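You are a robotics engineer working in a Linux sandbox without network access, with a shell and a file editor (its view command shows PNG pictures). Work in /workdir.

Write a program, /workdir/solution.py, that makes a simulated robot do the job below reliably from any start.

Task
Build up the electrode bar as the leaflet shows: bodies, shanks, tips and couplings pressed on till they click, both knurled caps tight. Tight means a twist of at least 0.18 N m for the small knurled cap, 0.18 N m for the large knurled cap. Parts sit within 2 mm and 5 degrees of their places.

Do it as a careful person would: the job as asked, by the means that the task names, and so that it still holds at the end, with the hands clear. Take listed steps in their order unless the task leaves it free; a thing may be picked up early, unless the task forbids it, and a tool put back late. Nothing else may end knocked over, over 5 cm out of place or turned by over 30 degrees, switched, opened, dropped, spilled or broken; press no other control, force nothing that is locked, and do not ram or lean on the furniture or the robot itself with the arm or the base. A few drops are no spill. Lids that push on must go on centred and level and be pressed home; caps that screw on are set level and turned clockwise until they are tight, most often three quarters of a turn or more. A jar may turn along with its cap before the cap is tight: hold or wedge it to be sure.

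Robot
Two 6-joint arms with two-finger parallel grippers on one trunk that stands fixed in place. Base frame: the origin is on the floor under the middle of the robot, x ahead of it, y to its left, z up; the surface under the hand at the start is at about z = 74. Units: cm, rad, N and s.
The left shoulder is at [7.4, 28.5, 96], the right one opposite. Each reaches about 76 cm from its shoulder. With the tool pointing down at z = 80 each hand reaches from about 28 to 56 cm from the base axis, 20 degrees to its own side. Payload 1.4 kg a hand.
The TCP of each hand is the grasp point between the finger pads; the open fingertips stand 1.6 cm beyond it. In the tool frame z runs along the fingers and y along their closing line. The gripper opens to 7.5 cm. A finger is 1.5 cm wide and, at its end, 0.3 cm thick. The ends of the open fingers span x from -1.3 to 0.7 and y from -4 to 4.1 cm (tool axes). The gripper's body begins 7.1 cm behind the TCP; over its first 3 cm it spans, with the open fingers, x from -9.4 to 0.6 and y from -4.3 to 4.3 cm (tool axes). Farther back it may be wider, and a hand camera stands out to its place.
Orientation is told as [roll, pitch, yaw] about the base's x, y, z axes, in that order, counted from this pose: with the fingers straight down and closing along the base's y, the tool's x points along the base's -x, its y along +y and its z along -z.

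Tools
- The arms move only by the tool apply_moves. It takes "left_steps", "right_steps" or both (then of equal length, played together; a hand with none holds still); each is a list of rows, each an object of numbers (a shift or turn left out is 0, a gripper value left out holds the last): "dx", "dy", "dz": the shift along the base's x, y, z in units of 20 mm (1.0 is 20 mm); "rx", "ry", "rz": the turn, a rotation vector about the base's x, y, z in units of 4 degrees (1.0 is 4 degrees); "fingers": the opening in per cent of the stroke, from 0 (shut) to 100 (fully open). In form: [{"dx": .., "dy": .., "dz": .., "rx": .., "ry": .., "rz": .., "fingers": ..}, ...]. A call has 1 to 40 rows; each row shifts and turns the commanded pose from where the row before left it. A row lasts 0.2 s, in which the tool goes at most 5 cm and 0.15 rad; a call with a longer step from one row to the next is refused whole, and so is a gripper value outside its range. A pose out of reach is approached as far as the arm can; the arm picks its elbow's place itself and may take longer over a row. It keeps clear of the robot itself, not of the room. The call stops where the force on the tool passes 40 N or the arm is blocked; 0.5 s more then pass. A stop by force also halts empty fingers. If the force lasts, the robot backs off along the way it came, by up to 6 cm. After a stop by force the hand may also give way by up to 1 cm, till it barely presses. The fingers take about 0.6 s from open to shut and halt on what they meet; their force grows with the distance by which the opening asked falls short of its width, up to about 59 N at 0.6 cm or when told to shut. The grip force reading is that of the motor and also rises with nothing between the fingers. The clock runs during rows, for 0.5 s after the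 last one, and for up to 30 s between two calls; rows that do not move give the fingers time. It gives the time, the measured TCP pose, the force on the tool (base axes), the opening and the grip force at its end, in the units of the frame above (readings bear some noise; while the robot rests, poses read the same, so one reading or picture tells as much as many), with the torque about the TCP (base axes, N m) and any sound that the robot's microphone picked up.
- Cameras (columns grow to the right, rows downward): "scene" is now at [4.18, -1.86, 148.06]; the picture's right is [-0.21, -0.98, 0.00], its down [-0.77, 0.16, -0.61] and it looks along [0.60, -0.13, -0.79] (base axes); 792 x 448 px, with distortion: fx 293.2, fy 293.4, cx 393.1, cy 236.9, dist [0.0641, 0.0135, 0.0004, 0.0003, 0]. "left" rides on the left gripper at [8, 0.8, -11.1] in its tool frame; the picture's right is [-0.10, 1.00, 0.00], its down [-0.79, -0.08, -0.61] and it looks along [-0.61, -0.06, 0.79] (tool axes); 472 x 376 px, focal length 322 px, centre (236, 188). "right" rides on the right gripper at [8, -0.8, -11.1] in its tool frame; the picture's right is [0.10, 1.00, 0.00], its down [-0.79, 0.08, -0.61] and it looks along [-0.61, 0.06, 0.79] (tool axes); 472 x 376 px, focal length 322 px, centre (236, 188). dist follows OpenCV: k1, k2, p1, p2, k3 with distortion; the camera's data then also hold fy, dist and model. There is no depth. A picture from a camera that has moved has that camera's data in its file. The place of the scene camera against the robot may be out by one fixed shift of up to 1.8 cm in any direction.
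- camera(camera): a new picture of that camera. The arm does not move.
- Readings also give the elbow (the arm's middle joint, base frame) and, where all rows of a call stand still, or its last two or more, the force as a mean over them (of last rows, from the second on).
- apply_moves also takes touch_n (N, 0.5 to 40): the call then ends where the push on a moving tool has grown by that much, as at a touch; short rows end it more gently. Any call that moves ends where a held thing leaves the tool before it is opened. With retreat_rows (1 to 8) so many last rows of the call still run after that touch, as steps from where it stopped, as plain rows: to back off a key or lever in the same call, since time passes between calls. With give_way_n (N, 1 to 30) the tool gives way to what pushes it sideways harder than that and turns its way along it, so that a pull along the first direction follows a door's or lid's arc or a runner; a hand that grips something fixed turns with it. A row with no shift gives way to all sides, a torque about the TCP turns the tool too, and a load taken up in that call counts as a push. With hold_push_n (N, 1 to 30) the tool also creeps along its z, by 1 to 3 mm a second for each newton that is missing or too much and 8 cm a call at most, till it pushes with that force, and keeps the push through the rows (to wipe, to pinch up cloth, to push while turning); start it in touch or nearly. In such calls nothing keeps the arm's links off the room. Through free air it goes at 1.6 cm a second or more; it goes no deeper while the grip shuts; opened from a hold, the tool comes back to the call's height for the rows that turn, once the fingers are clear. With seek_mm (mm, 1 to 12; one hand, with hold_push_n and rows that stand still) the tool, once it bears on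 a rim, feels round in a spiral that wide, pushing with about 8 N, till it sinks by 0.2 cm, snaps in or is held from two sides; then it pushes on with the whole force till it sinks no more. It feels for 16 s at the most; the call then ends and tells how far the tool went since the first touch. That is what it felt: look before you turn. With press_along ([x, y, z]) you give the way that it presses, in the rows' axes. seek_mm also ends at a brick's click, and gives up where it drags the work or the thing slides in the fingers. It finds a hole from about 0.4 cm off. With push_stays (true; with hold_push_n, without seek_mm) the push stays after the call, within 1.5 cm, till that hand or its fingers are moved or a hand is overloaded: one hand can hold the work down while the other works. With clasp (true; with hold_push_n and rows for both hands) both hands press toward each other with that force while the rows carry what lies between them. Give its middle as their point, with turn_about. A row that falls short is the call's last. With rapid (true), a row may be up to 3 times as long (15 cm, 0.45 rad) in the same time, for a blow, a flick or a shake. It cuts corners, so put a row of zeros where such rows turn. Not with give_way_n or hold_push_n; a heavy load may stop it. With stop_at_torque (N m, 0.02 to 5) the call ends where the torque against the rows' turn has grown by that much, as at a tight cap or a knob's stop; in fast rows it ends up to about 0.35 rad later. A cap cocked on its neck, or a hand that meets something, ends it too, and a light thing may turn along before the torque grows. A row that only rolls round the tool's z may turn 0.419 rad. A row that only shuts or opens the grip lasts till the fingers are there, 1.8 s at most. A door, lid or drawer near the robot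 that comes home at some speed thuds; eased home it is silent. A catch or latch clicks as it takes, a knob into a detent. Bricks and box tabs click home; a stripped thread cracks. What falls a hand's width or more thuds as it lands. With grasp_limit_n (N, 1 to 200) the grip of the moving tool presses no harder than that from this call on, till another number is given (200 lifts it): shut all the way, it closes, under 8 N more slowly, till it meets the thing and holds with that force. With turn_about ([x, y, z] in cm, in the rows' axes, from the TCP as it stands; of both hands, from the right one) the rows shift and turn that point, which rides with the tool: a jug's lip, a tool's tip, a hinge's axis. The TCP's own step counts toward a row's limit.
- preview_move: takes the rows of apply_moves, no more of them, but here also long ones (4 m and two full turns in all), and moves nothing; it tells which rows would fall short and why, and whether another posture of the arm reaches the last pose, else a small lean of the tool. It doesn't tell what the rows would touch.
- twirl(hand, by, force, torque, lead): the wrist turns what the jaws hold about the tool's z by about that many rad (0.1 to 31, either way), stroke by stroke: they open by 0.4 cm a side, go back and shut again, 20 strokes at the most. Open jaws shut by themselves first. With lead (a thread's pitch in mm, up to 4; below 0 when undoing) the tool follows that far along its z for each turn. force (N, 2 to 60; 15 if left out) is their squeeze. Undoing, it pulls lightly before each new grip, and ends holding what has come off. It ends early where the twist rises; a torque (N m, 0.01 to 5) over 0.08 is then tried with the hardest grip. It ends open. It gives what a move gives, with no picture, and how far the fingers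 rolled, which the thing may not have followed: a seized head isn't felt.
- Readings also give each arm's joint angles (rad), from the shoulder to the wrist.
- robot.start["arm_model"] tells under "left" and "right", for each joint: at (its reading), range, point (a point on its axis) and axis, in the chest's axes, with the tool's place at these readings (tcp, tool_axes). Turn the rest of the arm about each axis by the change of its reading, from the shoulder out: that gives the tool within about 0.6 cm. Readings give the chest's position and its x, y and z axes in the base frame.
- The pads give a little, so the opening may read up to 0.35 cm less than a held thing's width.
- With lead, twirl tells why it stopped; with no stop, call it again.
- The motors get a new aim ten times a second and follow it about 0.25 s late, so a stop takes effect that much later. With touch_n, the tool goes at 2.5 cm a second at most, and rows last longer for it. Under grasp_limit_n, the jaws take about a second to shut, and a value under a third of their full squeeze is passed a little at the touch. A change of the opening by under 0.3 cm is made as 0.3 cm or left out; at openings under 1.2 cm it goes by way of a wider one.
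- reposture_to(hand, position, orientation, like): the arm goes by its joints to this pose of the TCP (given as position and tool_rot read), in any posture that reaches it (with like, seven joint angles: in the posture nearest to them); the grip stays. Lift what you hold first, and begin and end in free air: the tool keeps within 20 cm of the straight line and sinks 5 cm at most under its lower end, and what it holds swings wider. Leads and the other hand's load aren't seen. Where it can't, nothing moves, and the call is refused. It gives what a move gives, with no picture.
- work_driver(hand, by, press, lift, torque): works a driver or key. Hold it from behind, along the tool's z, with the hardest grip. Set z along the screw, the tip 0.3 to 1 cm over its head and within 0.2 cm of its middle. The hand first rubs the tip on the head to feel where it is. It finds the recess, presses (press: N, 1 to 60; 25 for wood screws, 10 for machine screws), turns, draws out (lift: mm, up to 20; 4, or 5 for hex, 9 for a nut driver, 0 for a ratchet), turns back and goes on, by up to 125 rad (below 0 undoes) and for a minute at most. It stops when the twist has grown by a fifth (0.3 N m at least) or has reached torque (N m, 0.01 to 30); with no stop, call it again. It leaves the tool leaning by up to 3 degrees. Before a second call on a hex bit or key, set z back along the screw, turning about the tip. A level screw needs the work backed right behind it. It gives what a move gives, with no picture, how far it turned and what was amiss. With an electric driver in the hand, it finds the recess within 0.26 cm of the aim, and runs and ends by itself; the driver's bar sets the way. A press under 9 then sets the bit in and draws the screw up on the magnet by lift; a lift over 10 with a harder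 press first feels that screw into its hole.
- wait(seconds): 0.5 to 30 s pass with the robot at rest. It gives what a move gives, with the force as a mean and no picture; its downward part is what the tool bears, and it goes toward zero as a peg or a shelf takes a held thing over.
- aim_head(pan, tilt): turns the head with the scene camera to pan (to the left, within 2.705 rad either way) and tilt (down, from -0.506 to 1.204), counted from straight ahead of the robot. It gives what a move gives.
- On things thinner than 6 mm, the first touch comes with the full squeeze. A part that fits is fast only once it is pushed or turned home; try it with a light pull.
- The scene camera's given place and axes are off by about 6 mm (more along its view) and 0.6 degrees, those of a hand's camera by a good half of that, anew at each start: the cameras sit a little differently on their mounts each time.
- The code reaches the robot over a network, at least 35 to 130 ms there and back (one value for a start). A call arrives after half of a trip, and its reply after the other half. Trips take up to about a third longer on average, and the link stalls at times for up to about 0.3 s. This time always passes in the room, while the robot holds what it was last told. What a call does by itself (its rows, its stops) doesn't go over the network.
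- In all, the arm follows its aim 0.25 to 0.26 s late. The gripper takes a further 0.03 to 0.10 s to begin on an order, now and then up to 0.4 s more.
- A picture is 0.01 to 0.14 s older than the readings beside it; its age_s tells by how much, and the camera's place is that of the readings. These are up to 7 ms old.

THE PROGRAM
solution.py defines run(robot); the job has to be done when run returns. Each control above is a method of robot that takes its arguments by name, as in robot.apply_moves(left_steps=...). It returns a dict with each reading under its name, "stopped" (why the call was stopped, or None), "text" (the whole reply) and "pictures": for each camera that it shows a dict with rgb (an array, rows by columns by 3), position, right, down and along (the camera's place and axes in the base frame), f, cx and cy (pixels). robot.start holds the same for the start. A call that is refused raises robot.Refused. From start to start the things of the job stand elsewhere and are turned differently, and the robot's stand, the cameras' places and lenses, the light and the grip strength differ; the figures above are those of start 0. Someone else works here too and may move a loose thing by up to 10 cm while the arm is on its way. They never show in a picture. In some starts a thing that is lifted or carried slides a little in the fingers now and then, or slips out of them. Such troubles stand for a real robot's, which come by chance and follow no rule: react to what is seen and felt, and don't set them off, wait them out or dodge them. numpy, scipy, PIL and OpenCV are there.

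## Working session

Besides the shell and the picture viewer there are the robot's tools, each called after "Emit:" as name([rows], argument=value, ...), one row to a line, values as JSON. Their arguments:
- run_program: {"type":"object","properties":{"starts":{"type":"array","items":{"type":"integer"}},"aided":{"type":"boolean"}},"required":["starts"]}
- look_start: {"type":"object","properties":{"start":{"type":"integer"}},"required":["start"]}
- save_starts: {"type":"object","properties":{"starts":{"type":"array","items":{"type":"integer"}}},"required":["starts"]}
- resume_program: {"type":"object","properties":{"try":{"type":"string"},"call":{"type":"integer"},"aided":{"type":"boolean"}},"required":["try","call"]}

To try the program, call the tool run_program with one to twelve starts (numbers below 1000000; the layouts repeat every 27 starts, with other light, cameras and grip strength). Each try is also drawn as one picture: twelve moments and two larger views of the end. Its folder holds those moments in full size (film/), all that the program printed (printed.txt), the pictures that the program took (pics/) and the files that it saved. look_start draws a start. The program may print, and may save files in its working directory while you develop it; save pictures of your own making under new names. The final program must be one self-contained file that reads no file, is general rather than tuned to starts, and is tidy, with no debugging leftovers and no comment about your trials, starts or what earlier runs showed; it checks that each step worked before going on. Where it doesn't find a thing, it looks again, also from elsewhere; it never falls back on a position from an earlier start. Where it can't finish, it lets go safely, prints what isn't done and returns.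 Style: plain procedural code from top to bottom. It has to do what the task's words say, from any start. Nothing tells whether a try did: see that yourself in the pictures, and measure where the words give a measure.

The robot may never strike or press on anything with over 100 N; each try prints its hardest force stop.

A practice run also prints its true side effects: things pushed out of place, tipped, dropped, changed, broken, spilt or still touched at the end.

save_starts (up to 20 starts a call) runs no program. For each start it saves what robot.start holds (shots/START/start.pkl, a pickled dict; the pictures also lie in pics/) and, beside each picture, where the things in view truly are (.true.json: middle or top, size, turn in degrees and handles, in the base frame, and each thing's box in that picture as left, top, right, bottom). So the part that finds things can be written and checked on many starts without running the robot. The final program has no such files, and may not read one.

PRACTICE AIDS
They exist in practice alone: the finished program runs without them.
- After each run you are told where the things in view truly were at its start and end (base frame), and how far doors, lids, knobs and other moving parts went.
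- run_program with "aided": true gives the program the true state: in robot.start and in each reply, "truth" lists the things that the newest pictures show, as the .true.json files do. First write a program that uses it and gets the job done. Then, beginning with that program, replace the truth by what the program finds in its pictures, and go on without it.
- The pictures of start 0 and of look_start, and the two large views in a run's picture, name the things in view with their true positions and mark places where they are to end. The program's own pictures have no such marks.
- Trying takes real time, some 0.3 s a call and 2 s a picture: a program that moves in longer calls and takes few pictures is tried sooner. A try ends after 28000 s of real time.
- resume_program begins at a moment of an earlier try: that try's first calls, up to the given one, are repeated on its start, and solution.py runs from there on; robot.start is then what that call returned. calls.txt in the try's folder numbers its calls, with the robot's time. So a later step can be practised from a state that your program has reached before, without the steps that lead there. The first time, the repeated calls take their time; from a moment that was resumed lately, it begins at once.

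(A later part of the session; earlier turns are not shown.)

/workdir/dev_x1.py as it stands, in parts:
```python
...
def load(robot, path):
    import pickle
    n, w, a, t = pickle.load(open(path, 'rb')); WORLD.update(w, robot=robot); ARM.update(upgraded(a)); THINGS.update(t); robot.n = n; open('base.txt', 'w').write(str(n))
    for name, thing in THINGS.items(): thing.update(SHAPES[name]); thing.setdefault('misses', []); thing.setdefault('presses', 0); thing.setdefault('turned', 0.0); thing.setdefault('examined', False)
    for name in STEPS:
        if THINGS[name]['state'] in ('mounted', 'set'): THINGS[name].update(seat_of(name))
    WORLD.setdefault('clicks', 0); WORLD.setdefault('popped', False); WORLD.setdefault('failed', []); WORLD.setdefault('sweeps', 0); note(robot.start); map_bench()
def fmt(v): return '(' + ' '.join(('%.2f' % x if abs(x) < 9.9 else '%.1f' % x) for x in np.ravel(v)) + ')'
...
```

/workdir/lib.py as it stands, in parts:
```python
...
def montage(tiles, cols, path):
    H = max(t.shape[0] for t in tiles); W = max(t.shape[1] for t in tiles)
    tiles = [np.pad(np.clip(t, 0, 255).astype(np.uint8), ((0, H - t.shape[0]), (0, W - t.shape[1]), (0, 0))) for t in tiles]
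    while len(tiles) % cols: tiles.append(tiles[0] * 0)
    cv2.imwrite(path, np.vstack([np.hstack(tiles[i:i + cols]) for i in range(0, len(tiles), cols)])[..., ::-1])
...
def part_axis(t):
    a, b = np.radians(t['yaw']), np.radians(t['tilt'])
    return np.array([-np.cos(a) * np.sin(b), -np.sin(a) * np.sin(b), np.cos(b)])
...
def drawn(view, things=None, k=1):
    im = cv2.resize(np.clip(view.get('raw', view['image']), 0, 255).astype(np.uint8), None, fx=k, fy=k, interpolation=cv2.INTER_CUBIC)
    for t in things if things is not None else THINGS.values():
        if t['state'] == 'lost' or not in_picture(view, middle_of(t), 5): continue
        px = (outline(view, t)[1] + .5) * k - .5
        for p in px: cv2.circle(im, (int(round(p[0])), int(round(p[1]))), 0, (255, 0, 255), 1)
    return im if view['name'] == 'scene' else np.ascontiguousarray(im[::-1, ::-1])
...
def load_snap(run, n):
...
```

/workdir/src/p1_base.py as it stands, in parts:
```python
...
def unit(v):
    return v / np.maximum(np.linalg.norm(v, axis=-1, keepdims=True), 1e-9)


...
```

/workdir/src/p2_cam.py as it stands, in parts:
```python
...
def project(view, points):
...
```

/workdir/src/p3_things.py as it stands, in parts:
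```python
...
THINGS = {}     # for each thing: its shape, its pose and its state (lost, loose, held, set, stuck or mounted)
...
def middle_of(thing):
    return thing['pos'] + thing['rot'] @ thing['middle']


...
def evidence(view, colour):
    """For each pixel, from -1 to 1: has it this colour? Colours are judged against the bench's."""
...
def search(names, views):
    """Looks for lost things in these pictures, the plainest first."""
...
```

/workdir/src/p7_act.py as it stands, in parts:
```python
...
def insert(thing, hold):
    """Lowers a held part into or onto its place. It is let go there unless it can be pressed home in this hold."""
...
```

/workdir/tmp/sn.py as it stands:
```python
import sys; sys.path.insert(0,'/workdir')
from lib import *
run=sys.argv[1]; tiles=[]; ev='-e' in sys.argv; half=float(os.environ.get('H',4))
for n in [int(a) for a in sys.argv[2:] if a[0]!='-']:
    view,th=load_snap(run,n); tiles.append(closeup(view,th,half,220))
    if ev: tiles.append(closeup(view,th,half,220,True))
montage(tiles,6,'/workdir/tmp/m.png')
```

```bash
cd /workdir && cat src/p5_plan.py
```

```text
# ---------------------------------------------------------------------------------------------- planning

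BACK_OFF = 3.5
REGRIP_COST = 2.0
CHANCE = np.random.default_rng(0)
SLANTS = np.radians([0, 10, 20, 30, 40, 48, 55, 68, 90, 112, 125, 138, -12, -25, -40, -48, -55, -68, -90, -112, -125, -138])
ALL_ROUND, LEVEL = np.radians(np.arange(0, 360, 10)), np.radians([90, -90])
PAD = np.array([[0.5, 0, 1.6], [-0.65, 0, 1.6], [-3.1, 0, -1.2], [0.6, 0, -1.2]])


def grip_drum(thing):
    """The stretch of a part that the fingers take: its low end, its high end and its radius."""
    return thing['drums'][-1] - [0, 0.4, 0] if 'pin' in thing['name'] else max(thing['drums'], key=lambda drum: drum[2])


def grasps_of(thing):
    """The ways to hold a part: its pose in the tool frame, the slant of its axis there, and a cost."""
    low, high, radius = grip_drum(thing)
    axis_points = np.arange(low + 0.025, high, 0.05)
    grasps = []
    for slant in SLANTS:
        rot = about(1, slant + np.pi)
        across = rot[:, 0] * np.sign(rot[2, 0])
        overhang = ((PAD[:2] - [-0.15, 0, 1.6]) @ across).max()
        steep = abs(slant) > 0.8
        for beyond in np.unique(np.minimum((0.85, 0.6, 0.3), thing['radius'] - 0.15)) if steep else (0.7,):
            options = []
            for level in np.arange(high + 0.2, low - 0.1, -max(0.25, (high - low) / 12)):
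                pos = np.array([-0.15, 0, 1.6 - ((beyond - overhang) / across[2] if steep else 0.62)]) - level * rot[:, 2]
                x, _, z = (pos + axis_points[:, None] * rot[:, 2]).T
                touching = axis_points[(z < 1.6) & (x < 0.5) & (x > -0.6 - 0.9 * (1.55 - z))]
                clear = 'pin' not in thing['name'] or ((PAD - pos) @ rot[:, 2]).min() > low + 0.35
                if len(touching) >= (12 if radius > 0.5 else 6) and touching.max() - level < 2.6 and clear:
                    cost = 2.5 * max(0, 1.35 - 0.05 * len(touching))
                    cost += steep * (0.2 * abs(touching.mean() - thing['length'] / 2) + 2 * max(0.7 - beyond, 0))
                    options.append(dict(pose=(pos, rot), slant=slant, level=level, width=2 * radius, cost=cost))
            if options:
                best = int(np.argmin([option['cost'] + 0.01 * abs(option['level'] - high + 1.2) for option in options]))
                grasps += [options[i] for i in sorted({0, best // 3, 2 * best // 3, best, (best + len(options)) // 2})]
    return grasps


def present_grasp(thing):
    return dict(pose=thing['grasp'], slant=np.inf, level=0.0, width=ARM[holder_of(thing)]['gap'] + 0.1, cost=0.0)


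def askew(grasp):
    return abs(grasp[1][1, 2]) > 0.2


def holds(hand, places, grasps, lift, turns=ALL_ROUND, dip=0.0):
    """For each place of a part, each grasp and each turn round its axis: the cost, the tool's pose and the opening.

    The hand must be able to lift the part by so much, and its shut fingers must have room to dip by so much.
    In the grasp that it has now, the fingertips may meet the bench a little before the part does.
    """
    frames = np.array([place['rot'] if place['rot'][2, 2] > 0.9 else axis_frame(place['rot'][:, 2]) for place in places])[:, None, None] @ about(2, turns)
    shift, spin = (np.array(column)[:, None] for column in zip(*(inverted(*grasp['pose']) for grasp in grasps)))
    pos, rot = compose((np.array([place['pos'] for place in places])[:, None, None], frames), shift, spin)
    cost, gaps = np.full(pos.shape[:3], np.inf), np.zeros(pos.shape[:3])
    index = np.nonzero((rot[..., 2, 2] < -0.5) & (np.abs(rot[..., 2, 1]) < 0.4))
    spare_reach = np.minimum(ease(hand, pos[index], rot[index]), ease(hand, pos[index] + lift * UP, rot[index]) + 0.1)
    index, spare_reach = tuple(i[spare_reach > 0] for i in index), spare_reach[spare_reach > 0]
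    p, r, width = pos[index], rot[index], np.array([grasp['width'] for grasp in grasps])[index[1]]
    leeway = np.array([0.6 * np.isinf(grasp['slant']) for grasp in grasps])[index[1]]
    base = 2 * np.maximum(1 - spare_reach, 0) ** 2 + 2 * (1 + r[:, 2, 2]) + 6 * r[:, 2, 1] ** 2 + shunned(hand, p, r)
    todo = np.ones(len(p), bool)
    for spare, extra in ((1.3, 0), (0.7, 0.8)):
        gap = np.maximum(width + spare, 1.3)
        things, bench = np.full((2, len(p)), -1.0)
        things[todo], bench[todo] = hand_room(p[todo], r[todo], gap[todo])
        scrape, bench = 3 * np.maximum(0.25 - bench, 0), bench + leeway
        clear = (things > 0) & (bench > 0)
        things[clear] = np.minimum(things[clear], hand_room(*backed(p[clear], r[clear], 0.5 * BACK_OFF), gap[clear])[0])
        things[clear] = np.minimum(things[clear], hand_room(p[clear] - dip * UP, r[clear], width[clear])[0] + 0.15)
        total = base + extra + 5 * np.maximum(0.6 - things, 0) ** 2 + scrape
        better = (things > 0) & (bench > 0) & (total < cost[index])
        chosen = tuple(i[better] for i in index)
        cost[chosen], gaps[chosen] = total[better], gap[better]
        todo = (np.minimum(things, 3 * bench) > -0.4) & (np.minimum(things, 3 * bench) < 0.3)
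    return dict(hand=hand, grasps=grasps, cost=cost + np.array([[grasp['cost']] for grasp in grasps]), pos=pos, rot=rot, gap=gaps)


def hold_in(table, place, grasp, turn_index=None):
    """One hold out of a table, at its best turn unless one is given."""
    at = place, grasp, table['cost'][place, grasp].argmin() if turn_index is None else turn_index
    return dict(hand=table['hand'], grasp=table['grasps'][grasp], cost=table['cost'][at], gap=table['gap'][at],
                tool=(table['pos'][at], table['rot'][at]))


def skin_of(thing):
    return carried(thing['pos'], thing['rot'], np.vstack([surface(piece, 0.3) for piece in thing['pieces']]))


def rate_grips(thing, pos, rot, _):
    """For tool poses round a part: the cost of shutting the fingers there, the spare room, the centred place and the width."""
    x, y, z = np.moveaxis((skin_of(thing) - pos[:, None]) @ rot, -1, 0)
    between = (z < 1.6) & (x < 0.7) & (x > -0.85 - 0.9 * (1.6 - z))
    sides = np.array([(y * between).min(1), (y * between).max(1)])
    pos, width = pos + sides.mean(0)[:, None] * rot[..., 1], np.ptp(sides, axis=0)
    room = np.min([hand_room(pos, rot, width + 0.8)[0], *hand_room(*backed(pos, rot, 2), width + 0.8), STROKE - 0.8 - width], axis=0)
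    skew = np.arcsin(np.minimum(np.abs(rot[..., 1] @ thing['rot'][:, 2]), 1))
    cost = 2 * np.sin(2 * skew) + (0.5 + 20 * abs(thing['rot'][2, 2])) * skew + 6 * rot[:, 2, 1] ** 2
    return cost + 30 * np.maximum(-0.1 - hand_room(pos, rot, width)[1], 0), room, pos, width


def rate_pushes(thing, pos, rot, shift):
    """The same for shut fingers that go along a part's axis. They should be square to it, and not lead with their slanted backs."""
    room = np.min([hand_room(pos + share * shift, rot, 0.0) for share in np.linspace(0, 1, 4)], axis=(0, 1))
    ahead = unit(shift) @ rot
    return 8 * ahead[:, 2] ** 2 + 2 * np.maximum(-ahead[:, 0], 0), room, pos, np.zeros(len(pos))


def bred(hand, thing, levels, shift, rate):
    """The best hold that comes of random ones, from which the hand can go on by a shift.

    Each is the tool's yaw, lean and roll, a point of the part's axis between two levels, and that point's place on the pads.
    """
    low, high = np.array([(-4, -0.6, -0.8, levels[0], -1.0, -0.3), (4, 1.15, 0.8, levels[1], 0.4, 1.2)])
    tries = CHANCE.uniform(low, high, (60000, 6))
    for scatter in (0.06, 0.04, 0.03, 0.02, 0.01, 0):
        rot = tool_rotation(*tries[:, :3].T)
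        pos = thing['pos'] + tries[:, 3:4] * thing['rot'][:, 2] - tries[:, 4:5] * rot[..., 0] - (1.6 - tries[:, 5:]) * rot[..., 2]
        spare_reach = np.minimum(ease(hand, pos, rot), ease(hand, pos + shift, rot))
        kept = np.flatnonzero(spare_reach > -0.3)[:2500]
        if not len(kept):
            return dict(cost=np.inf)
        tries, rot, spare_reach = tries[kept], rot[kept], spare_reach[kept]
        cost, room, pos, width = rate(thing, pos[kept], rot, shift)
        depth = np.min([tries[:, 5], 0.5 - tries[:, 4], (tries[:, 4] + 0.6 + 0.9 * tries[:, 5]) / 1.35], axis=0)
        depth += 0.4 * ((width > thing['length']) | (width == 0))
        cost += 2 * np.maximum(1 - spare_reach, 0) ** 2 + 30 * np.maximum(0.35 - spare_reach, 0) + 20 * np.maximum(0.6 - depth, 0) ** 2
        cost += 8 * np.maximum(0.5 - room, 0) ** 2 + 30 * np.maximum(-room, 0)
        cost += 0.3 * np.abs(tries[:, 3] - np.mean(levels)) + shunned(hand, pos, rot)
        order = np.argsort(cost)[:60]
        tries = np.vstack([tries[order], np.clip(CHANCE.normal(np.tile(tries[order], (25, 1)), scatter * (high - low)), low, high)])
    i = order[0]
    print('  bred', rate.__name__, hand, 'cost %.1f reach %.2f room %.2f depth %.2f width %.1f' % (cost[i], spare_reach[i], room[i], depth[i], width[i]), fmt(np.degrees(tries[0, :3])), fmt(tries[0, 3:]))  #D
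    grasp = dict(pose=relative((pos[i], rot[i]), thing['pos'], thing['rot']), slant=np.nan, level=tries[0, 3], width=width[i])
    possible = room[i] > -0.11 and spare_reach[i] > 0.15 and depth[i] > 0.08
    return dict(hand=hand, grasp=grasp, cost=cost[i] if possible else np.inf, gap=width[i] + 0.8, tool=(pos[i], rot[i]))


def cheapest(options):
    return min(options, key=lambda option: option['cost'])


def rough_hold(thing):
    """A hold that only serves to get a part out of a tight spot or in from afar. It may be askew or by the ends."""
    low, high, _ = grip_drum(thing)
    levels = max(low, thing['sunk']) + 0.4, high - 0.4
    return cheapest(bred(hand, thing, levels, lift_of(thing) * UP, rate_grips) for hand in ARM)


def sliding_hold(thing, distance):
    """Where the shut fingers stand to slide a lying part along its axis. The cost is mostly that of taking it afterwards."""
    along = np.sign(distance) * thing['rot'][:, 2]
    if min(room_of(skin_of(thing) + step * along, 0.0)[0].min() for step in np.arange(1, abs(distance) + 1)) < 0:
        return dict(cost=np.inf)
    behind, shift = -2.0 if distance > 0 else thing['length'] + 2, (abs(distance) + 1.5) * along
    hold = cheapest(bred(hand, thing, (behind, behind), shift, rate_pushes) for hand in ARM)
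    return dict(hold, shift=shift, cost=1 + hold['cost'] / 2 + rough_hold(dict(thing, pos=thing['pos'] + abs(distance) * along))['cost'])


def free_places(thing):
    """The part at poses in which it could rest on the bench with room round it, and a cost for each."""
    grid = np.stack(np.meshgrid(np.arange(27, 68, 3.0), np.arange(-57, 57, 3.0)), -1).reshape(-1, 2)
    inside = -(grid @ WORLD['floor'][:, :2].T + WORLD['floor'][:, 2]).max(1)
    taken = cv2.distanceTransform((WORLD['heights'][..., 0] == 0).astype(np.uint8), cv2.DIST_L2, 3) * MAP_CELL
    room = taken[heights_at(grid)] - thing['length'] / 2
    costs = 0.2 * np.maximum(5 - inside, 0) + 0.25 * np.maximum(4 - room, 0) + 0.008 * np.linalg.norm(grid - middle_of(thing)[:2], axis=1)
    spots = [i for i in np.argsort(costs) if inside[i] > 0 and room[i] > 1.5][:90]
    if not spots:
        raise Trouble(f"there is no free place for the {thing['name']}")
    rests = [(rot, height, 3.0 * stands(thing)) for rot, height in thing['rests'][1::2]]
    rests += [(about(2, yaw), thing['length'] / 2, 0.0) for yaw in ALL_ROUND[:18:2] if stands(thing)]
    places = [placed(thing, np.r_[grid[i], TABLE + height], rot) for i in spots for rot, height, _ in rests]
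    return places, np.array([costs[i] + extra for i in spots for *_, extra in rests])


def lever(pos, rot):
    """How far the wrist's first joint is to the side of a tool that pushes down."""
    return np.linalg.norm((rot @ (WRIST_TO_TCP + [0, 0, WRIST]))[..., :2], axis=-1)


def pressing_hold(thing):
    """The hold in which a part on the bar is best pushed down."""
    map_bench([thing['name']])
    grasps, options = [grasp for grasp in grasps_of(thing) if abs(grasp['slant']) < 0.9], []
    for hand in ARM:
        table = holds(hand, [thing], grasps, 0, dip=0.6)
        table['cost'] += 0.25 * lever(table['pos'], table['rot'])
        options.append(hold_in(table, 0, table['cost'][0].min(1).argmin()))
    return cheapest(options)


def turning_hold(thing):
    """The hold from which a cap is best turned clockwise, and the angle of the stroke."""
    map_bench([thing['name']])
    grasps, options = [grasp for grasp in grasps_of(thing) if abs(grasp['slant']) < 0.6], []
    for hand in ARM:
        table = holds(hand, [thing], grasps, 0, dip=0.6)
        for steps in (3, 6, 9, 12):
            worst = np.max([np.roll(table['cost'][0], i, 1) for i in range(steps + 1)], axis=0)
            worst += np.array([[2 * abs(grasp['slant']) + 12 / steps] for grasp in grasps])
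            hold = hold_in(table, 0, *np.unravel_index(worst.argmin(), worst.shape))
            options.append((dict(hold, cost=worst.min()), ALL_ROUND[steps]))
    return min(options, key=lambda option: option[0]['cost'])


def lift_of(thing):
    """How far a part must be lifted to come free."""
    seat = seat_of(thing['name'])
    return 2 + (seat['entries'][0] if np.linalg.norm((thing['pos'] - seat['pos'])[:2]) < 1 else thing['sunk'])


def plan(thing, seat, holder):
    """The next leg of the cheapest way to get a part to its seat: the hold that takes it, the one that leaves it, and where."""
    map_bench([thing['name']])
    grasps = grasps_of(thing) + ([present_grasp(thing)] if holder else [])
    picks = [holds(hand, [thing], grasps, lift_of(thing)) for hand in ARM]
    rise, dip = (0.0, 0.4) if STEPS[thing['name']][3] else (0.5, 0.4) if 'tube' in thing['name'] else (0.4, 0.0)
    finals = [holds(hand, [dict(seat, pos=seat['pos'] + rise * UP)], grasps, seat['entries'][0] + 1.5, dip=dip) for hand in ARM]
    pick_cost, final_cost = (np.array([table['cost'][0].min(1) for table in tables]) for tables in (picks, finals))
    if holder:
        pick_cost[:] = np.inf
        pick_cost[list(ARM).index(holder), -1] = 0
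        final_cost[:, -1] += np.inf if askew(thing['grasp']) else 0
    h, g = np.unravel_index(np.argmin(pick_cost + final_cost), pick_cost.shape)
    best = dict(cost=pick_cost[h, g] + final_cost[h, g], pick=hold_in(picks[h], 0, g), drop=hold_in(finals[h], 0, g), place=None)
    onward = final_cost.min()
    if best['cost'] > pick_cost.min() + onward + REGRIP_COST + 1:
        places, place_cost = free_places(thing)
        resting = np.min([holds(hand, places[::13], grasps, 2, LEVEL)['cost'].min((0, 2)) for hand in ARM], axis=0)
        slants = np.array([grasp['slant'] for grasp in grasps])
        scores = [np.where(slants == slant, cost + np.minimum(resting, 20), np.inf) for cost in (*pick_cost, *final_cost) for slant in set(slants)]
        useful = sorted({int(score.argmin()) for score in scores if np.isfinite(score.min())})
        tables = [holds(hand, places, [grasps[g] for g in useful], 2, LEVEL) for hand in ARM]
        rest_cost = np.array([table['cost'].min(2) for table in tables])
        to_go = (rest_cost + final_cost[:, None, useful]).min((0, 2))
        for _ in range(3):
            leaving = rest_cost + (to_go + place_cost)[:, None] + REGRIP_COST
            to_go = np.minimum(to_go, (rest_cost + leaving.min(1, keepdims=True)).min((0, 2)))
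        total, onward = leaving + pick_cost[:, None, useful], (to_go + place_cost).min()
        h, p, g = np.unravel_index(np.argmin(total), total.shape)
        if total[h, p, g] < best['cost']:
            best = dict(cost=total[h, p, g], pick=hold_in(picks[h], 0, useful[g]), drop=hold_in(tables[h], p, g), place=places[p])
    if not holder and best['cost'] > onward + 8:
        rough = rough_hold(thing)
        if rough['cost'] > 9 and abs(thing['rot'][2, 2]) < 0.3:
            rough = cheapest([rough, sliding_hold(thing, 6), sliding_hold(thing, -6)])
        if rough['cost'] + onward + REGRIP_COST + 3 < best['cost']:
            best.update(cost=rough['cost'], pick=rough)
    return best
```

```bash
cd /workdir && grep -h "ANEW" runs/04[7]*/out.txt runs/03[89]*/out.txt runs/040*/out.txt | cut -c1-120; python3 tmp/sn.py 047_start31 143 148 153 177 313; cat > tmp/tipstat.py <<'E'
import re,glob,sys
rows=[]
for f in sorted(glob.glob('/workdir/runs/03[37]_start*/out.txt')+glob.glob('/workdir/runs/047_start*/out.txt')):
    for sec in re.split(r'\n== ', open(f).read())[1:]:
        name=sec.split(' t ')[0]
        if not name.endswith('tip'): continue
        left=re.findall(r'left T\[(.*?) t\d+/(\d+)\]',sec)
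        pr=re.findall(r'press (\d+) \((.*?)\) \((.*?)\) moved \((.*?)\)',sec); lev=re.findall(r'lever (\S+) reach (\S+)',sec); pl=re.findall(r'-> (\w s\S+)',sec); pl0=re.findall(r'plan \S+ (\w s\S+ l\S+)',sec)
        if left and pr: rows.append((int(left[-1][1]), f.split('/')[-2], name, [l[1] for l in left], pl0[0], lev[-1], pr[-1]))
import collections; print(collections.Counter(r[0] for r in rows))
for r in sorted(rows,reverse=True)[:14]: print(*r)
for r in sorted(rows)[:8]: print(*r)
E
python3 tmp/tipstat.py
```

```text
  held 0.70 (0.04 -0.00 0.31) 14.4deg T[-0.06 -0.37 -0.15 t76/90] #148 ANEW 0.78
  held 0.71 (-0.09 0.01 0.30) 0.1deg T[0.05 -0.02 -0.04 t90/90] #241 ANEW 0.82
  held 0.68 (0.37 -0.02 0.21) -1.2deg T[-0.20 0.25 0.27 t88/90] #844 ANEW 0.71
Counter({1: 19, 0: 15, 2: 11, 3: 3, 4: 1})
4 037_start18 first tip ['4'] l s0 l1.5 ('4.3', '45.0') ('15', '-0.40 0.00 13.6', '-0.02 0.24 0.01', '-0.01 -0.08 -0.42')
3 047_start31 second tip ['4', '3'] l s30 l1.5 ('0.1', '46.5') ('19', '-1.00 -0.70 16.1', '0.03 -0.16 0.03', '-0.23 0.10 -0.71')
3 047_start27 second tip ['3'] r s0 l1.5 ('4.4', '43.1') ('15', '-2.80 -0.30 10.9', '-0.02 0.12 0.02', '-0.01 0.00 -0.54')
3 033_start16 first tip ['3'] r s0 l1.5 ('3.6', '45.7') ('15', '-0.60 0.50 12.5', '-0.02 0.01 -0.02', '-0.02 0.04 -0.45')
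2 047_start62 first tip ['3', '3', '2'] l snan l1.7 ('8.3', '57.0') ('10', '-0.30 0.70 9.50', '-0.04 0.04 -0.07', '-0.07 -0.13 -0.50')
2 047_start61 first tip ['2', '2'] l s-12 l1.5 ('4.2', '49.4') ('15', '-0.60 0.80 12.3', '-0.04 -0.09 0.01', '-0.27 -0.07 -0.51')
2 047_start41 second tip ['2'] r s0 l1.5 ('4.5', '48.0') ('15', '1.20 0.30 13.8', '-0.02 0.07 0.04', '-0.03 -0.04 -0.47')
2 037_start42 first tip ['2'] l s20 l1.5 ('3.7', '51.2') ('15', '-1.60 0.90 13.5', '-0.19 -0.22 -0.04', '-0.09 0.02 -0.48')
2 037_start37 first tip ['2'] l s0 l1.5 ('3.6', '47.4') ('15', '0.40 0.30 14.4', '-0.08 -0.04 -0.06', '-0.08 0.01 -0.41')
2 037_start30 second tip ['2'] r s0 l1.5 ('4.1', '42.9') ('15', '-0.80 -0.40 12.7', '-0.02 -0.13 -0.01', '-0.06 -0.01 -0.43')
2 037_start30 first tip ['2', '2'] r s40 l1.5 ('4.3', '53.0') ('19', '1.40 -2.60 15.9', '0.17 0.08 0.03', '-0.28 -0.02 -1.15')
2 037_start28 second tip ['2'] r s0 l1.5 ('4.6', '43.1') ('15', '-0.20 -0.30 11.7', '-0.02 -0.14 -0.02', '-0.01 -0.03 -0.48')
2 033_start6 first tip ['1', '2'] l s30 l1.5 ('0.1', '50.5') ('15', '-2.00 -0.70 12.3', '0.11 -0.11 0.00', '-0.02 -0.10 -0.68')
2 033_start13 second tip ['2'] r s0 l1.5 ('4.2', '46.4') ('15', '-1.90 -1.40 12.1', '-0.02 -0.02 -0.01', '-0.04 -0.02 -0.52')
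0 033_start12 first tip ['0'] l s20 l1.5 ('4.1', '49.0') ('15', '2.80 -1.70 14.2', '0.05 -0.23 0.04', '-0.12 0.05 -0.57')
0 033_start13 first tip ['2', '0'] l s30 l1.5 ('0.2', '47.4') ('15', '0.90 0.20 12.5', '-0.14 0.07 0.01', '-0.06 0.11 -0.66')
0 033_start14 first tip ['1', '0'] l s30 l1.5 ('4.3', '54.7') ('19', '2.00 0.90 16.9', '-0.01 0.06 0.00', '-0.22 -0.15 -0.93')
0 033_start14 second tip ['0'] r s10 l1.5 ('0.3', '47.7') ('19', '0.70 0.80 16.8', '-0.03 0.08 0.01', '0.02 -0.01 -0.60')
0 033_start4 first tip ['10', '0'] l s0 l1.5 ('0.2', '47.0') ('30', '-0.60 0.80 25.0', '-0.07 -0.23 0.01', '-0.22 0.05 -1.19')
0 033_start6 second tip ['0'] r s0 l1.5 ('4.4', '42.9') ('15', '0.90 0.00 13.1', '0.02 -0.03 -0.04', '-0.01 0.01 -0.48')
0 037_start19 first tip ['5', '0'] l s30 l1.5 ('0.2', '47.3') ('19', '1.50 -0.70 15.0', '0.00 -0.08 -0.04', '-0.11 -0.08 -0.84')
0 037_start37 second tip ['0'] l s30 l1.5 ('8.0', '57.1') ('15', '0.90 0.20 14.9', '-0.16 -0.03 -0.02', '-0.16 0.08 -0.54')
```

View /workdir/tmp/m.png

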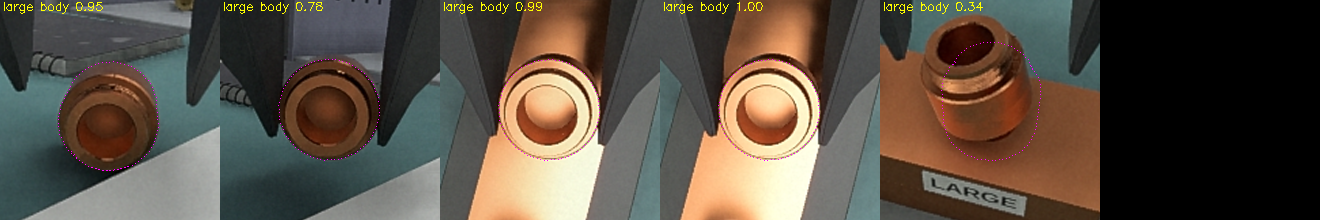

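```bash
cd /workdir && cat > tmp/tiptilt.py <<'E'
import sys; sys.path.insert(0,'/workdir')
from lib import *
import re, lib
for run,name in [('037_start18','first tip'),('047_start31','second tip'),('047_start27','second tip'),('033_start16','first tip'),('047_start41','second tip'),('037_start28','second tip')]:
    sec=[s for s in re.split(r'\n== ', open(f'/workdir/runs/{run}/out.txt').read()) if s.startswith(name)][0]
    print(run, name)
    for l in sec.split('\n'):
        if l.startswith(('  held','  peck','  in ','  left','  press','  plan','  over')) or 'heard' in l:
            extra=''
            m=re.search(r'#(\d+)',l)
            if m and l.startswith(('  held','  over')):
                view,w,a,t,th,truth=pickle.load(open(f'/workdir/runs/{run}/snap/{int(m[1]):04d}.pkl','rb'))
                u=min([u for u in truth if 'tip' in u['name']], key=lambda u:np.linalg.norm(u['centre']-middle_of(th)))
                extra='true %s  thought %s' % (fmt(np.degrees(part_axis(u)[:2])), fmt(np.degrees(th['rot'][:2,2])))
            print(l[:110] if not l.startswith('  over') else '  over', extra)
E
python3 tmp/tiptilt.py; python3 - <<'E'
import pickle
R=pickle.load(open('/workdir/runs/047_start31/snap/0148.pkl','rb')); print([t for t in R[5] if 'large el' in t['name']])
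E
```

```text
037_start18 first tip
  plan 0.4 l s0 l1.5 c0.0 yaw-85 -> l s0 l1.5 c0.4 yaw-0  
  held 0.93 (-0.09 -0.00 0.05) -0.1deg T[-0.12 -0.12 -0.00 t1/0] #888 true (-0.00 -0.00)  thought (-0.61 0.18)
  plan 0.4 l sinf l0.0 c0.0 yaw-15 -> l sinf l0.0 c0.4 yaw-0  
  held 0.94 (-0.04 -0.01 0.09) -0.2deg T[0.02 -0.09 -0.16 t0/0] #892 true (0.00 -0.00)  thought (-0.07 -0.26)
  peck 0.98 (0.07 0.63) from (0.05 -0.03 1.59) to (-0.11 0.09 0.60) F (-3.70 0.90 10.5) 
  held 0.89 (-0.01 -0.00 0.00) 0.3deg T[-0.01 -0.18 0.01 t1/1] #898 true (0.60 -0.80)  thought (-0.05 0.50)
  peck 0.98 (0.07 0.03) from (-0.05 0.06 1.54) to (-0.26 0.19 0.59) F (-0.30 0.00 10.1) 
  held 0.96 (-0.02 -0.00 0.00) 0.3deg T[0.08 -0.04 -0.09 t1/1] #904 true (0.60 -0.80)  thought (0.75 0.15)
  peck 0.98 (0.11 0.03) from (0.07 -0.03 1.60) to (-0.05 0.01 -0.02) F (-3.20 0.70 8.00) 
  in (-0.05 0.01 -0.02) F (-3.20 0.70 8.00) 
  press 10 (2.30 -0.10 10.3) (-0.05 0.16 0.02) moved (-0.01 -0.03 0.02) 
   !! #913 t=1422.0 apply_moves {} ['heard: snap'] 
  press 15 (-0.40 0.00 13.6) (-0.02 0.24 0.01) moved (-0.01 -0.08 -0.42) 
  left T[-0.03 -0.15 -0.08 t0/4] 
047_start31 second tip
  plan 1.0 l s30 l1.5 c0.3 yaw76 -> l s30 l1.5 c0.7 yaw-40  
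  held 0.87 (-0.05 -0.00 0.04) 0.2deg T[-0.12 -0.06 0.02 t1/1] #1032  true (-0.97 -0.22)  thought (-0.45 0.40)
  plan 0.7 l sinf l0.0 c0.3 yaw76 -> l sinf l0.0 c0.7 yaw-40  
  held 0.92 (-0.02 -0.00 0.03) -0.3deg T[-0.03 -0.04 0.10 t0/1] #1035  true (0.21 0.98)  thought (-0.23 0.21)
  peck 0.98 (0.32 0.41) from (0.05 0.07 1.46) to (0.02 -0.07 0.82) F (-2.10 1.80 9.70) 
  held 0.93 (-0.01 -0.00 0.02) -0.1deg T[-0.01 -0.06 0.15 t1/1] #1041  true (0.21 0.98)  thought (-0.66 -0.02)
  peck 0.98 (-0.06 -0.05) from (0.05 0.01 1.58) to (-0.05 0.16 0.29) F (1.20 -0.80 10.4) 
  in (-0.05 0.16 0.29) F (1.20 -0.80 10.4) 
  left T[0.06 0.03 -0.47 t0/4] 
  over true (0.83 3.91)  thought (-0.27 -0.00)
  press 10 (-2.40 -0.10 10.2) (0.12 -0.08 0.01) moved (-0.18 0.14 -0.22) 
  press 15 (1.30 0.10 12.5) (-0.01 -0.01 -0.04) moved (-0.20 0.10 -0.53) 
   !! #1062 t=1577.0 apply_moves {} ['heard: snap'] 
  press 19 (-1.00 -0.70 16.1) (0.03 -0.16 0.03) moved (-0.23 0.10 -0.71) 
  left T[0.06 -0.07 -0.07 t0/3] 
047_start27 second tip
  plan 0.4 r s0 l1.5 c0.0 yaw100 -> r s0 l1.5 c0.4 yaw0  
  held 0.86 (-0.05 -0.00 -0.01) 0.1deg T[-0.16 0.24 0.14 t1/0] #911  true (0.00 -0.00)  thought (0.31 0.44)
  plan 0.4 r sinf l0.0 c0.0 yaw30 -> r sinf l0.0 c0.4 yaw0  
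  held 0.95 (-0.03 0.01 0.11) -0.5deg T[0.11 0.20 0.04 t0/1] #914  true (-0.39 -0.92)  thought (-0.45 -0.20)
  peck 0.98 (0.07 0.50) from (-0.04 0.03 1.49) to (0.03 0.02 0.99) F (3.70 0.20 10.9) 
  held 0.90 (-0.03 0.01 0.03) 0.7deg T[0.13 0.21 -0.03 t1/0] #923  true (-0.00 -0.00)  thought (1.02 0.19)
  peck 0.98 (0.07 -0.10) from (-0.03 -0.07 1.45) to (-0.10 0.05 0.46) F (0.70 0.30 9.9) 
  in (-0.10 0.05 0.46) F (0.70 0.30 9.9) 
  press 10 (-2.00 -0.40 8.50) (0.02 0.06 0.01) moved (-0.01 0.01 0.00) 
   !! #930 t=1420.5 apply_moves {} ['heard: snap'] 
  press 15 (-2.80 -0.30 10.9) (-0.02 0.12 0.02) moved (-0.01 0.00 -0.54) 
  left T[0.12 0.23 -0.07 t0/3] 
033_start16 first tip
  plan 0.4 r s0 l1.5 c0.0 yaw-102 -> r s0 l1.5 c0.4 yaw90  
  held 0.91 (-0.05 0.02 -0.04) 0.2deg T[0.25 -0.27 0.12 t1/1] #708 true (-0.96 0.28)  thought (0.71 -0.35)
  plan 0.4 r sinf l0.0 c0.2 yaw-101 -> r sinf l0.0 c0.4 yaw90  
  held 0.90 (0.02 -0.01 -0.08) 0.9deg T[0.26 -0.21 0.10 t1/0] #712 true (0.00 -0.00)  thought (-0.22 0.95)
  peck 0.98 (-0.57 0.04) from (-0.06 -0.05 1.49) to (-0.10 -0.01 0.93) F (-2.40 -0.50 9.20) 
  held 0.93 (-0.00 -0.00 0.01) -0.1deg T[0.27 -0.18 0.13 t1/1] #718 true (1.00 -0.07)  thought (-0.60 -0.41)
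  peck 0.98 (0.03 0.04) from (0.01 -0.05 1.50) to (-0.08 -0.06 0.38) F (0.00 0.00 10.2) 
  in (-0.08 -0.06 0.38) F (0.00 0.00 10.2) 
  press 10 (0.00 1.20 9.00) (-0.04 -0.01 -0.07) moved (0.01 -0.02 0.00) 
   !! #729 t=1187.5 apply_moves {} ['heard: snap'] 
  press 15 (-0.60 0.50 12.5) (-0.02 0.01 -0.02) moved (-0.02 0.04 -0.45) 
  left T[0.24 -0.23 -0.06 t0/3] 
047_start41 second tip
  plan 0.4 r s0 l1.5 c0.0 yaw97 -> r s0 l1.5 c0.4 yaw90  
  held 0.85 (0.07 0.01 0.10) -0.3deg T[-0.09 -0.03 0.10 t1/0] #999  true (0.00 0.00)  thought (-0.17 -0.62)
  plan 0.4 r sinf l0.0 c0.0 yaw57 -> r sinf l0.0 c0.4 yaw100  
  held 0.74 (0.04 -0.02 -0.04) 0.3deg T[0.13 -0.13 0.01 t0/0] #1002  true (0.00 0.00)  thought (-0.42 0.27)
  peck 0.98 (-0.51 -0.11) from (0.08 -0.05 1.46) to (-0.09 0.05 0.84) F (2.00 0.50 12.6) 
  held 0.77 (0.01 0.00 -0.02) -0.3deg T[0.07 -0.22 0.07 t0/0] #1013  true (0.00 0.00)  thought (-0.41 0.01)
  peck 0.98 (0.09 -0.00) from (0.04 0.01 1.57) to (-0.09 -0.04 0.30) F (1.60 0.10 10.6) 
  in (-0.09 -0.04 0.30) F (1.60 0.10 10.6) 
  press 10 (1.20 0.10 11.4) (0.02 0.03 -0.02) moved (0.01 -0.04 -0.01) 
   !! #1022 t=1556.6 apply_moves {} ['heard: snap'] 
  press 15 (1.20 0.30 13.8) (-0.02 0.07 0.04) moved (-0.03 -0.04 -0.47) 
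  left T[0.03 -0.07 -0.08 t0/2] 
037_start28 second tip
  plan 0.4 r s0 l1.5 c0.0 yaw18 -> r s0 l1.5 c0.4 yaw50  
  held 0.94 (-0.00 0.01 -0.01) 0.4deg T[-0.22 -0.11 0.22 t0/1] #1207 true (0.81 0.59)  thought (0.17 -0.35)
  plan 0.4 r sinf l0.0 c0.0 yaw79 -> r sinf l0.0 c0.4 yaw40  
  held 0.86 (-0.00 0.00 0.03) 0.1deg T[0.04 -0.17 0.09 t0/1] #1210 true (0.53 0.85)  thought (0.10 -0.09)
  peck 0.98 (-0.41 0.45) from (0.06 0.02 1.69) to (-0.14 0.11 0.96) F (-1.90 -0.50 8.80) 
  held 0.88 (0.00 -0.01 -0.01) 0.1deg T[-0.04 -0.07 0.06 t1/0] #1219 true (0.00 0.00)  thought (0.70 0.00)
  peck 0.98 (-0.02 -0.01) from (0.00 0.05 1.49) to (-0.03 -0.01 0.42) F (-2.30 -0.50 9.00) 
  in (-0.03 -0.01 0.42) F (-2.30 -0.50 9.00) 
  press 10 (-2.20 -0.80 8.60) (-0.01 -0.08 -0.01) moved (0.03 0.00 0.01) 
   !! #1227 t=1883.2 apply_moves {} ['heard: snap'] 
  press 15 (-0.20 -0.30 11.7) (-0.02 -0.14 -0.02) moved (-0.01 -0.03 -0.48) 
  left T[0.08 -0.14 -0.07 t0/2] 
[{'name': 'large electrode body', 'centre': [64.7, -34.5, 77.2], 'size': [3.4, 3.4, 4.4], 'yaw': 21.0, 'tilt': 90, 'foot_top_z': [75.4, 79.0]}]
```

```bash
cd /workdir && cat > tmp/swing.py <<'E'
import sys; sys.path.insert(0,'/workdir')
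from lib import *
import re, lib
for f in sorted(glob.glob('/workdir/runs/0[34]*_start*/out.txt')):
    run=f.split('/')[-2]; prev=False
    for l in open(f):
        if l.startswith('== '): name=l[3:l.index(' t ')]; prev=False
        m=re.match(r'  held (\S+) .* t(\d+)/(\d+)\] #(\d+)',l)
        if not m: continue
        bad=abs(int(m[2])-int(m[3]))>8 and abs(int(m[2])+int(m[3])-180)>8
        if (bad and not prev) or (float(m[1])<0.72 and not bad and name.endswith(('body','shank','cap','tip')) and run>='037'):
            view,w,a,t,th,truth=pickle.load(open(f'/workdir/runs/{run}/snap/{int(m[4]):04d}.pkl','rb'))
            print('BAD' if bad else 'low', run, name, l.strip()[:90], 'facing %.2f' % (unit(view['pos']-middle_of(th))@th['rot'][:,2]))
        prev=bad
E
python3 tmp/swing.py | sort | cut -c1-170 | head -60
```

```text
BAD 033_start15 large bush held 0.70 (0.06 0.05 -0.04) 0.6deg T[0.09 0.25 0.10 t1/13] #363 facing 0.37
BAD 037_start32 large body held 0.55 (0.02 0.02 0.09) -0.2deg T[0.10 -0.06 0.95 t90/56] #149 facing 1.00
BAD 047_start31 large body held 0.70 (0.04 -0.00 0.31) 14.4deg T[-0.06 -0.37 -0.15 t76/90] #148 ANEW 0.78 facing 1.00
BAD 047_start31 red coupling held 0.38 (0.01 0.03 0.03) -0.4deg T[-0.18 -0.07 0.77 t90/81] #1166 facing 0.97
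low 037_start18 small body held 0.62 (0.08 0.02 -0.11) -0.1deg T[-0.12 -0.12 0.15 t98/99] #110 facing 0.97
low 037_start28 small body held 0.63 (-0.03 0.06 -0.06) 0.4deg T[-0.10 -0.16 0.21 t90/90] #109 facing 1.00
low 037_start37 long shank held 0.64 (-0.04 0.00 0.05) -0.4deg T[-0.02 0.15 0.16 t1/0] #705 facing 0.97
low 037_start37 short shank held 0.29 (0.06 -0.01 0.04) 1.0deg T[-0.16 0.17 0.35 t101/100] #769 facing -0.71
low 037_start44 long shank held 0.68 (-0.02 -0.01 -0.01) -0.4deg T[0.01 0.02 0.35 t0/0] #737 facing 0.93
low 046_start44 small cap held 0.58 (-0.09 0.01 0.01) 0.2deg T[-0.05 0.06 -0.06 t0/1] #190 facing 0.83
low 047_start36 small body held 0.69 (-0.03 -0.00 0.06) 1.0deg T[-0.03 0.19 -0.02 t90/90] #121 facing 0.99
low 047_start39 second tip held 0.68 (-0.01 0.01 0.02) -0.3deg T[-0.10 0.16 0.04 t2/2] #840 facing 0.18
low 047_start40 large body held 0.71 (-0.09 0.01 0.30) 0.1deg T[0.05 -0.02 -0.04 t90/90] #241 ANEW 0.82 facing 0.99
low 047_start40 long shank held 0.67 (-0.04 0.00 0.06) -0.2deg T[-0.07 0.09 0.29 t1/1] #791 facing 0.96
low 047_start40 short shank held 0.70 (0.00 0.00 -0.00) 0.0deg T[0.02 0.13 0.24 t1/1] #863 facing 0.99
low 047_start56 long shank held 0.69 (-0.10 -0.02 0.01) -0.1deg T[-0.12 -0.11 0.31 t89/89] #773 facing 0.97
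low 047_start59 small cap held 0.62 (0.04 -0.00 0.03) 0.5deg T[0.09 -0.13 0.22 t89/89] #396 facing -0.19
low 047_start59 small cap held 0.69 (0.09 -0.07 -0.16) 0.1deg T[-0.44 -0.13 0.14 t90/90] #399 facing -0.20
low 047_start62 short shank held 0.68 (0.37 -0.02 0.21) -1.2deg T[-0.20 0.25 0.27 t88/90] #844 ANEW 0.71 facing 0.14
```

```bash
cd /workdir && python3 tmp/sn.py 047_start59 261 -e; grep -v "resync" runs/047_start56/out.txt | sed -n '/== red coupling/,/== end/p' | grep -v "^  peck\|^  held 0.[89]" | cut -c1-160 | head -20;  grep -v "resync" runs/047_start62/out.txt | sed -n '/== first tip/,/== second tip/p' | cut -c1-160 | grep -v "^  press"
```

```text
== red coupling t 1736.2
  examine (50.7 7.17 75.0) fit 1.00 seen 0.78 lead 0.34 T[0.02 0.17 -0.02 t90/90] #1094
  examine (50.7 7.13 75.0) fit 0.96 seen 0.78 lead 0.25 T[-0.01 0.13 -0.02 t90/90] #1099
  bred rate_grips left cost 3.8 reach 1.51 room -0.02 depth 0.58 width 4.8 (-92.4 20.0 -0.10) (2.63 0.31 0.18)
  bred rate_grips right cost 13.1 reach 0.50 room -0.21 depth 0.54 width 4.8 (93.3 14.1 -12.4) (2.97 -0.42 0.14)
  plan 3.8 l snan l2.6 c3.8 yaw-92 -> l s0 l3.5 cinf yaw0 
  take 0.91 0.96 (-0.10 0.07 -0.03) T[-0.11 0.20 -0.05 t90/90] #1103
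  #1116 shut 4.76 err (-1.05 -0.80 1.01) 1.4deg gap 0.0
  TROUBLE the fingers didn't close on the red coupling 1119
  examine (50.8 6.49 75.0) fit 0.75 seen 1.00 lead 0.10 T[-0.12 -0.01 -0.02 t90/90] #1126
  examine (50.8 6.56 75.0) fit 0.78 seen 1.00 lead 0.17 T[-0.15 0.06 -0.01 t90/90] #1129
  bred rate_grips left cost 4.0 reach 0.52 room 0.09 depth 0.40 width 4.8 (83.1 8.85 1.49) (2.29 -0.73 0.14)
  bred rate_grips right cost 10.3 reach 0.39 room -0.14 depth 0.52 width 4.8 (92.7 14.9 -11.0) (2.91 0.09 0.12)
  plan 4.0 l snan l2.3 c4.0 yaw83 -> l s0 l3.5 cinf yaw0 
  take 1.00 0.70 (0.06 0.01 0.05) T[-0.09 0.07 0.03 t90/90] #1133
  #1141 shut 4.80 err (0.06 0.01 0.24) 0.5deg gap 3.39
  held 0.45 (-0.06 0.01 -0.13) 0.1deg T[-0.89 0.28 0.08 t90/90] #1143 
  plan 5.1 l sinf l0.0 c0.8 yaw83 -> l sinf l0.0 c0.0 yaw52 (36.0 -9.00 75.0)
  held 0.35 (-0.07 0.01 -0.07) -0.4deg T[-0.93 0.29 0.00 t90/90] #1146 
  #1150 down err (-0.08 0.15 -0.10) 0.1deg gap 3.39
== first tip t 1369.5
  examine (74.9 24.1 75.1) fit 1.00 seen 1.00 lead 1.00 T[0.08 0.05 0.05 t0/0] #898
  bred rate_grips left cost 3.7 reach 0.35 room 1.06 depth 0.36 width 2.0 (-34.9 56.7 3.44) (1.68 0.08 0.36)
  plan 3.7 l snan l1.7 c3.7 yaw-40 -> l s0 l2.2 cinf yaw0 
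  take 0.99 0.99 (-0.07 0.16 0.05) T[0.01 0.22 0.10 t0/0] #902
  #906 over err (-0.05 0.09 0.36) 0.3deg gap 2.81
  #907 down err (-0.60 0.24 -0.91) 2.0deg gap 2.81
  #908 shut 1.96 err (-0.60 0.22 -0.91) 2.0deg gap 1.85
  held 0.90 (0.00 -0.02 0.01) -0.4deg T[0.00 0.21 0.15 t2/1] #910 
  plan 1.9 l sinf l0.0 c1.5 yaw-38 -> l sinf l0.0 c1.9 yaw20 
   !! #911 t=1399.6 apply_moves {} ['stopped in row 6 (left hand): the held thing left the tool; the commanded pose is now the measured one']
  TROUBLE stopped in row 6 (left hand): the held thing left the tool; the commanded pose is now the measured one 911
  examine (69.5 14.8 75.0) fit 0.96 seen 1.00 lead 1.00 T[0.06 0.11 -0.03 t90/90] #917
  bred rate_grips left cost 1.5 reach 0.55 room 0.42 depth 0.59 width 2.3 (-33.5 42.8 2.35) (1.31 0.19 0.19)
  plan 1.5 l snan l1.3 c1.5 yaw-36 -> l s0 l2.2 cinf yaw0 
  take 0.94 0.88 (-0.07 -0.11 0.01) T[-0.01 -0.00 -0.02 t91/90] #921
  #927 shut 2.33 err (0.07 -0.08 0.04) 0.6deg gap 2.23
  held 0.88 (0.07 -0.09 -0.09) -0.1deg T[-0.16 0.24 0.19 t91/93] #929 
  plan 8.0 l sinf l0.0 c1.0 yaw-35 -> l sinf l0.0 c0.5 yaw-90 (45.0 15.0 75.0)
   !! #930 t=1428.2 apply_moves {} ['stopped in row 7 (left hand): the held thing left the tool; the commanded pose is now the measured one']
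  TROUBLE stopped in row 7 (left hand): the held thing left the tool; the commanded pose is now the measured one 930
  examine (56.9 13.3 75.0) fit 1.00 seen 1.00 lead 1.00 T[-0.04 0.19 -0.03 t90/90] #936
  plan 8.8 l s112 l1.7 c0.7 yaw25 -> l s112 l1.7 c0.7 yaw60 (42.0 6.00 75.0)
  take 1.00 0.83 (-0.03 0.00 0.11) T[-0.06 0.19 0.08 t89/90] #940
  #943 shut 1.94 err (0.13 -0.08 -0.03) 0.3deg gap 1.85
  held 0.90 (0.04 0.01 0.02) 0.5deg T[0.00 0.20 0.13 t90/90] #945 
  plan 7.6 l sinf l0.0 c0.2 yaw26 -> l sinf l0.0 c0.2 yaw60 (42.0 6.00 75.0)
  held 0.95 (0.02 0.00 -0.04) 0.1deg T[-0.08 0.15 0.07 t90/90] #948 
  #951 down err (0.12 -0.06 0.06) 0.2deg gap 1.85
  examine (42.3 5.88 75.0) fit 1.00 seen 1.00 lead 1.00 T[-0.02 0.18 -0.03 t90/90] #958
  plan 2.3 l s-48 l1.5 c1.2 yaw-121 -> l s-48 l1.5 c1.1 yaw80 
  take 0.95 1.00 (-0.02 0.15 0.16) T[-0.04 0.32 0.13 t91/90] #962
  #966 shut 1.94 err (0.04 0.07 0.10) 0.4deg gap 1.85
  held 0.92 (-0.04 0.01 -0.01) 0.0deg T[0.01 0.23 0.15 t92/90] #968 
  plan 1.0 l sinf l0.0 c0.5 yaw-120 -> l sinf l0.0 c1.0 yaw80 
  seat (0.02 -0.04 0.06) (0.24 0.16)
  held 0.86 (-0.02 -0.01 0.03) -0.2deg T[0.06 0.23 0.25 t1/1] #971 
  peck 0.98 (-0.57 0.06) from (0.05 0.01 1.48) to (-0.01 -0.04 0.82) F (-0.30 0.10 9.30)
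  held 0.93 (-0.00 -0.01 0.00) 0.0deg T[0.05 0.32 0.22 t1/2] #979 
  peck 0.98 (0.02 -0.04) from (-0.06 0.06 1.55) to (-0.13 0.18 0.26) F (2.10 -0.90 10.2)
  in (-0.13 0.18 0.26) F (2.10 -0.90 10.2)
  left T[0.08 0.15 -0.47 t0/3]
  over (0.36 0.59 0.43 0.86 0.36 0.39) 1.00 (0.03 -0.02 0.04) T[0.08 0.15 -0.47 t0/3] #992
  #996 shut 1.94 err (0.01 0.04 -0.15) 0.2deg gap 1.89
  lever 4.3 reach 53.6
   !! #1003 t=1545.5 apply_moves {} ['stopped in row 4 (left hand): the arm was blocked; the commanded pose is now the measured one']
  left T[-0.02 0.15 -0.17 t0/3]
  TROUBLE the first tip didn't click 1007
  over (0.42 0.69 0.91 0.64 0.36 0.43) 1.00 (0.02 0.05 0.02) T[-0.02 0.15 -0.17 t0/3] #1008
  over (0.70 0.61 0.96 0.42 0.32 0.52) 1.00 (0.00 -0.01 0.03) T[-0.02 0.15 -0.17 t0/3] #1014
  #1020 shut 1.94 err (0.04 -0.04 -0.07) 0.3deg gap 1.89
  lever 8.3 reach 57.0
   !! #1021 t=1573.6 apply_moves {} ['heard: snap']
  left T[-0.02 0.15 -0.07 t0/2]
== second tip t 1578.5
```

View /workdir/tmp/m.png

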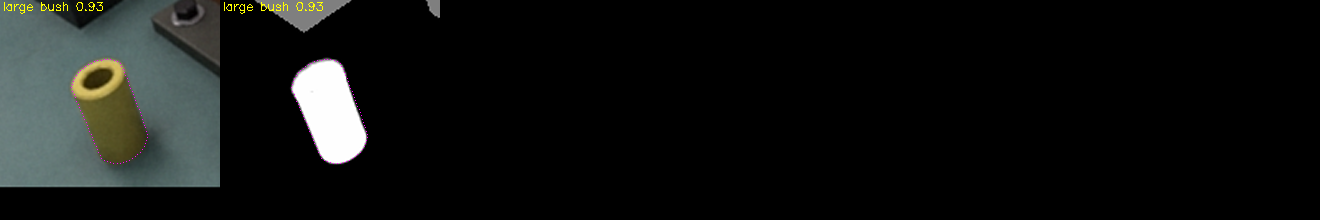

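```bash
cd /workdir && python3 - <<'E'
import sys; sys.path.insert(0,'/workdir')
from lib import *
view, th = load_snap('047_start59', 261)
t = dict(THINGS['short tube'], state='loose')
print(fmt(middle_of(t)), np.linalg.norm(middle_of(t)-view['pos']), project(view, middle_of(t)))
b=(127+127*evidence(view,'bench')).astype(np.uint8)[::-1,::-1]
montage([drawn(view,[t]), np.dstack([b]*3)], 2, '/workdir/tmp/m.png')
E
```

```text
(48.6 37.6 77.5) 35.16357893409487 [246.16 187.33]
```

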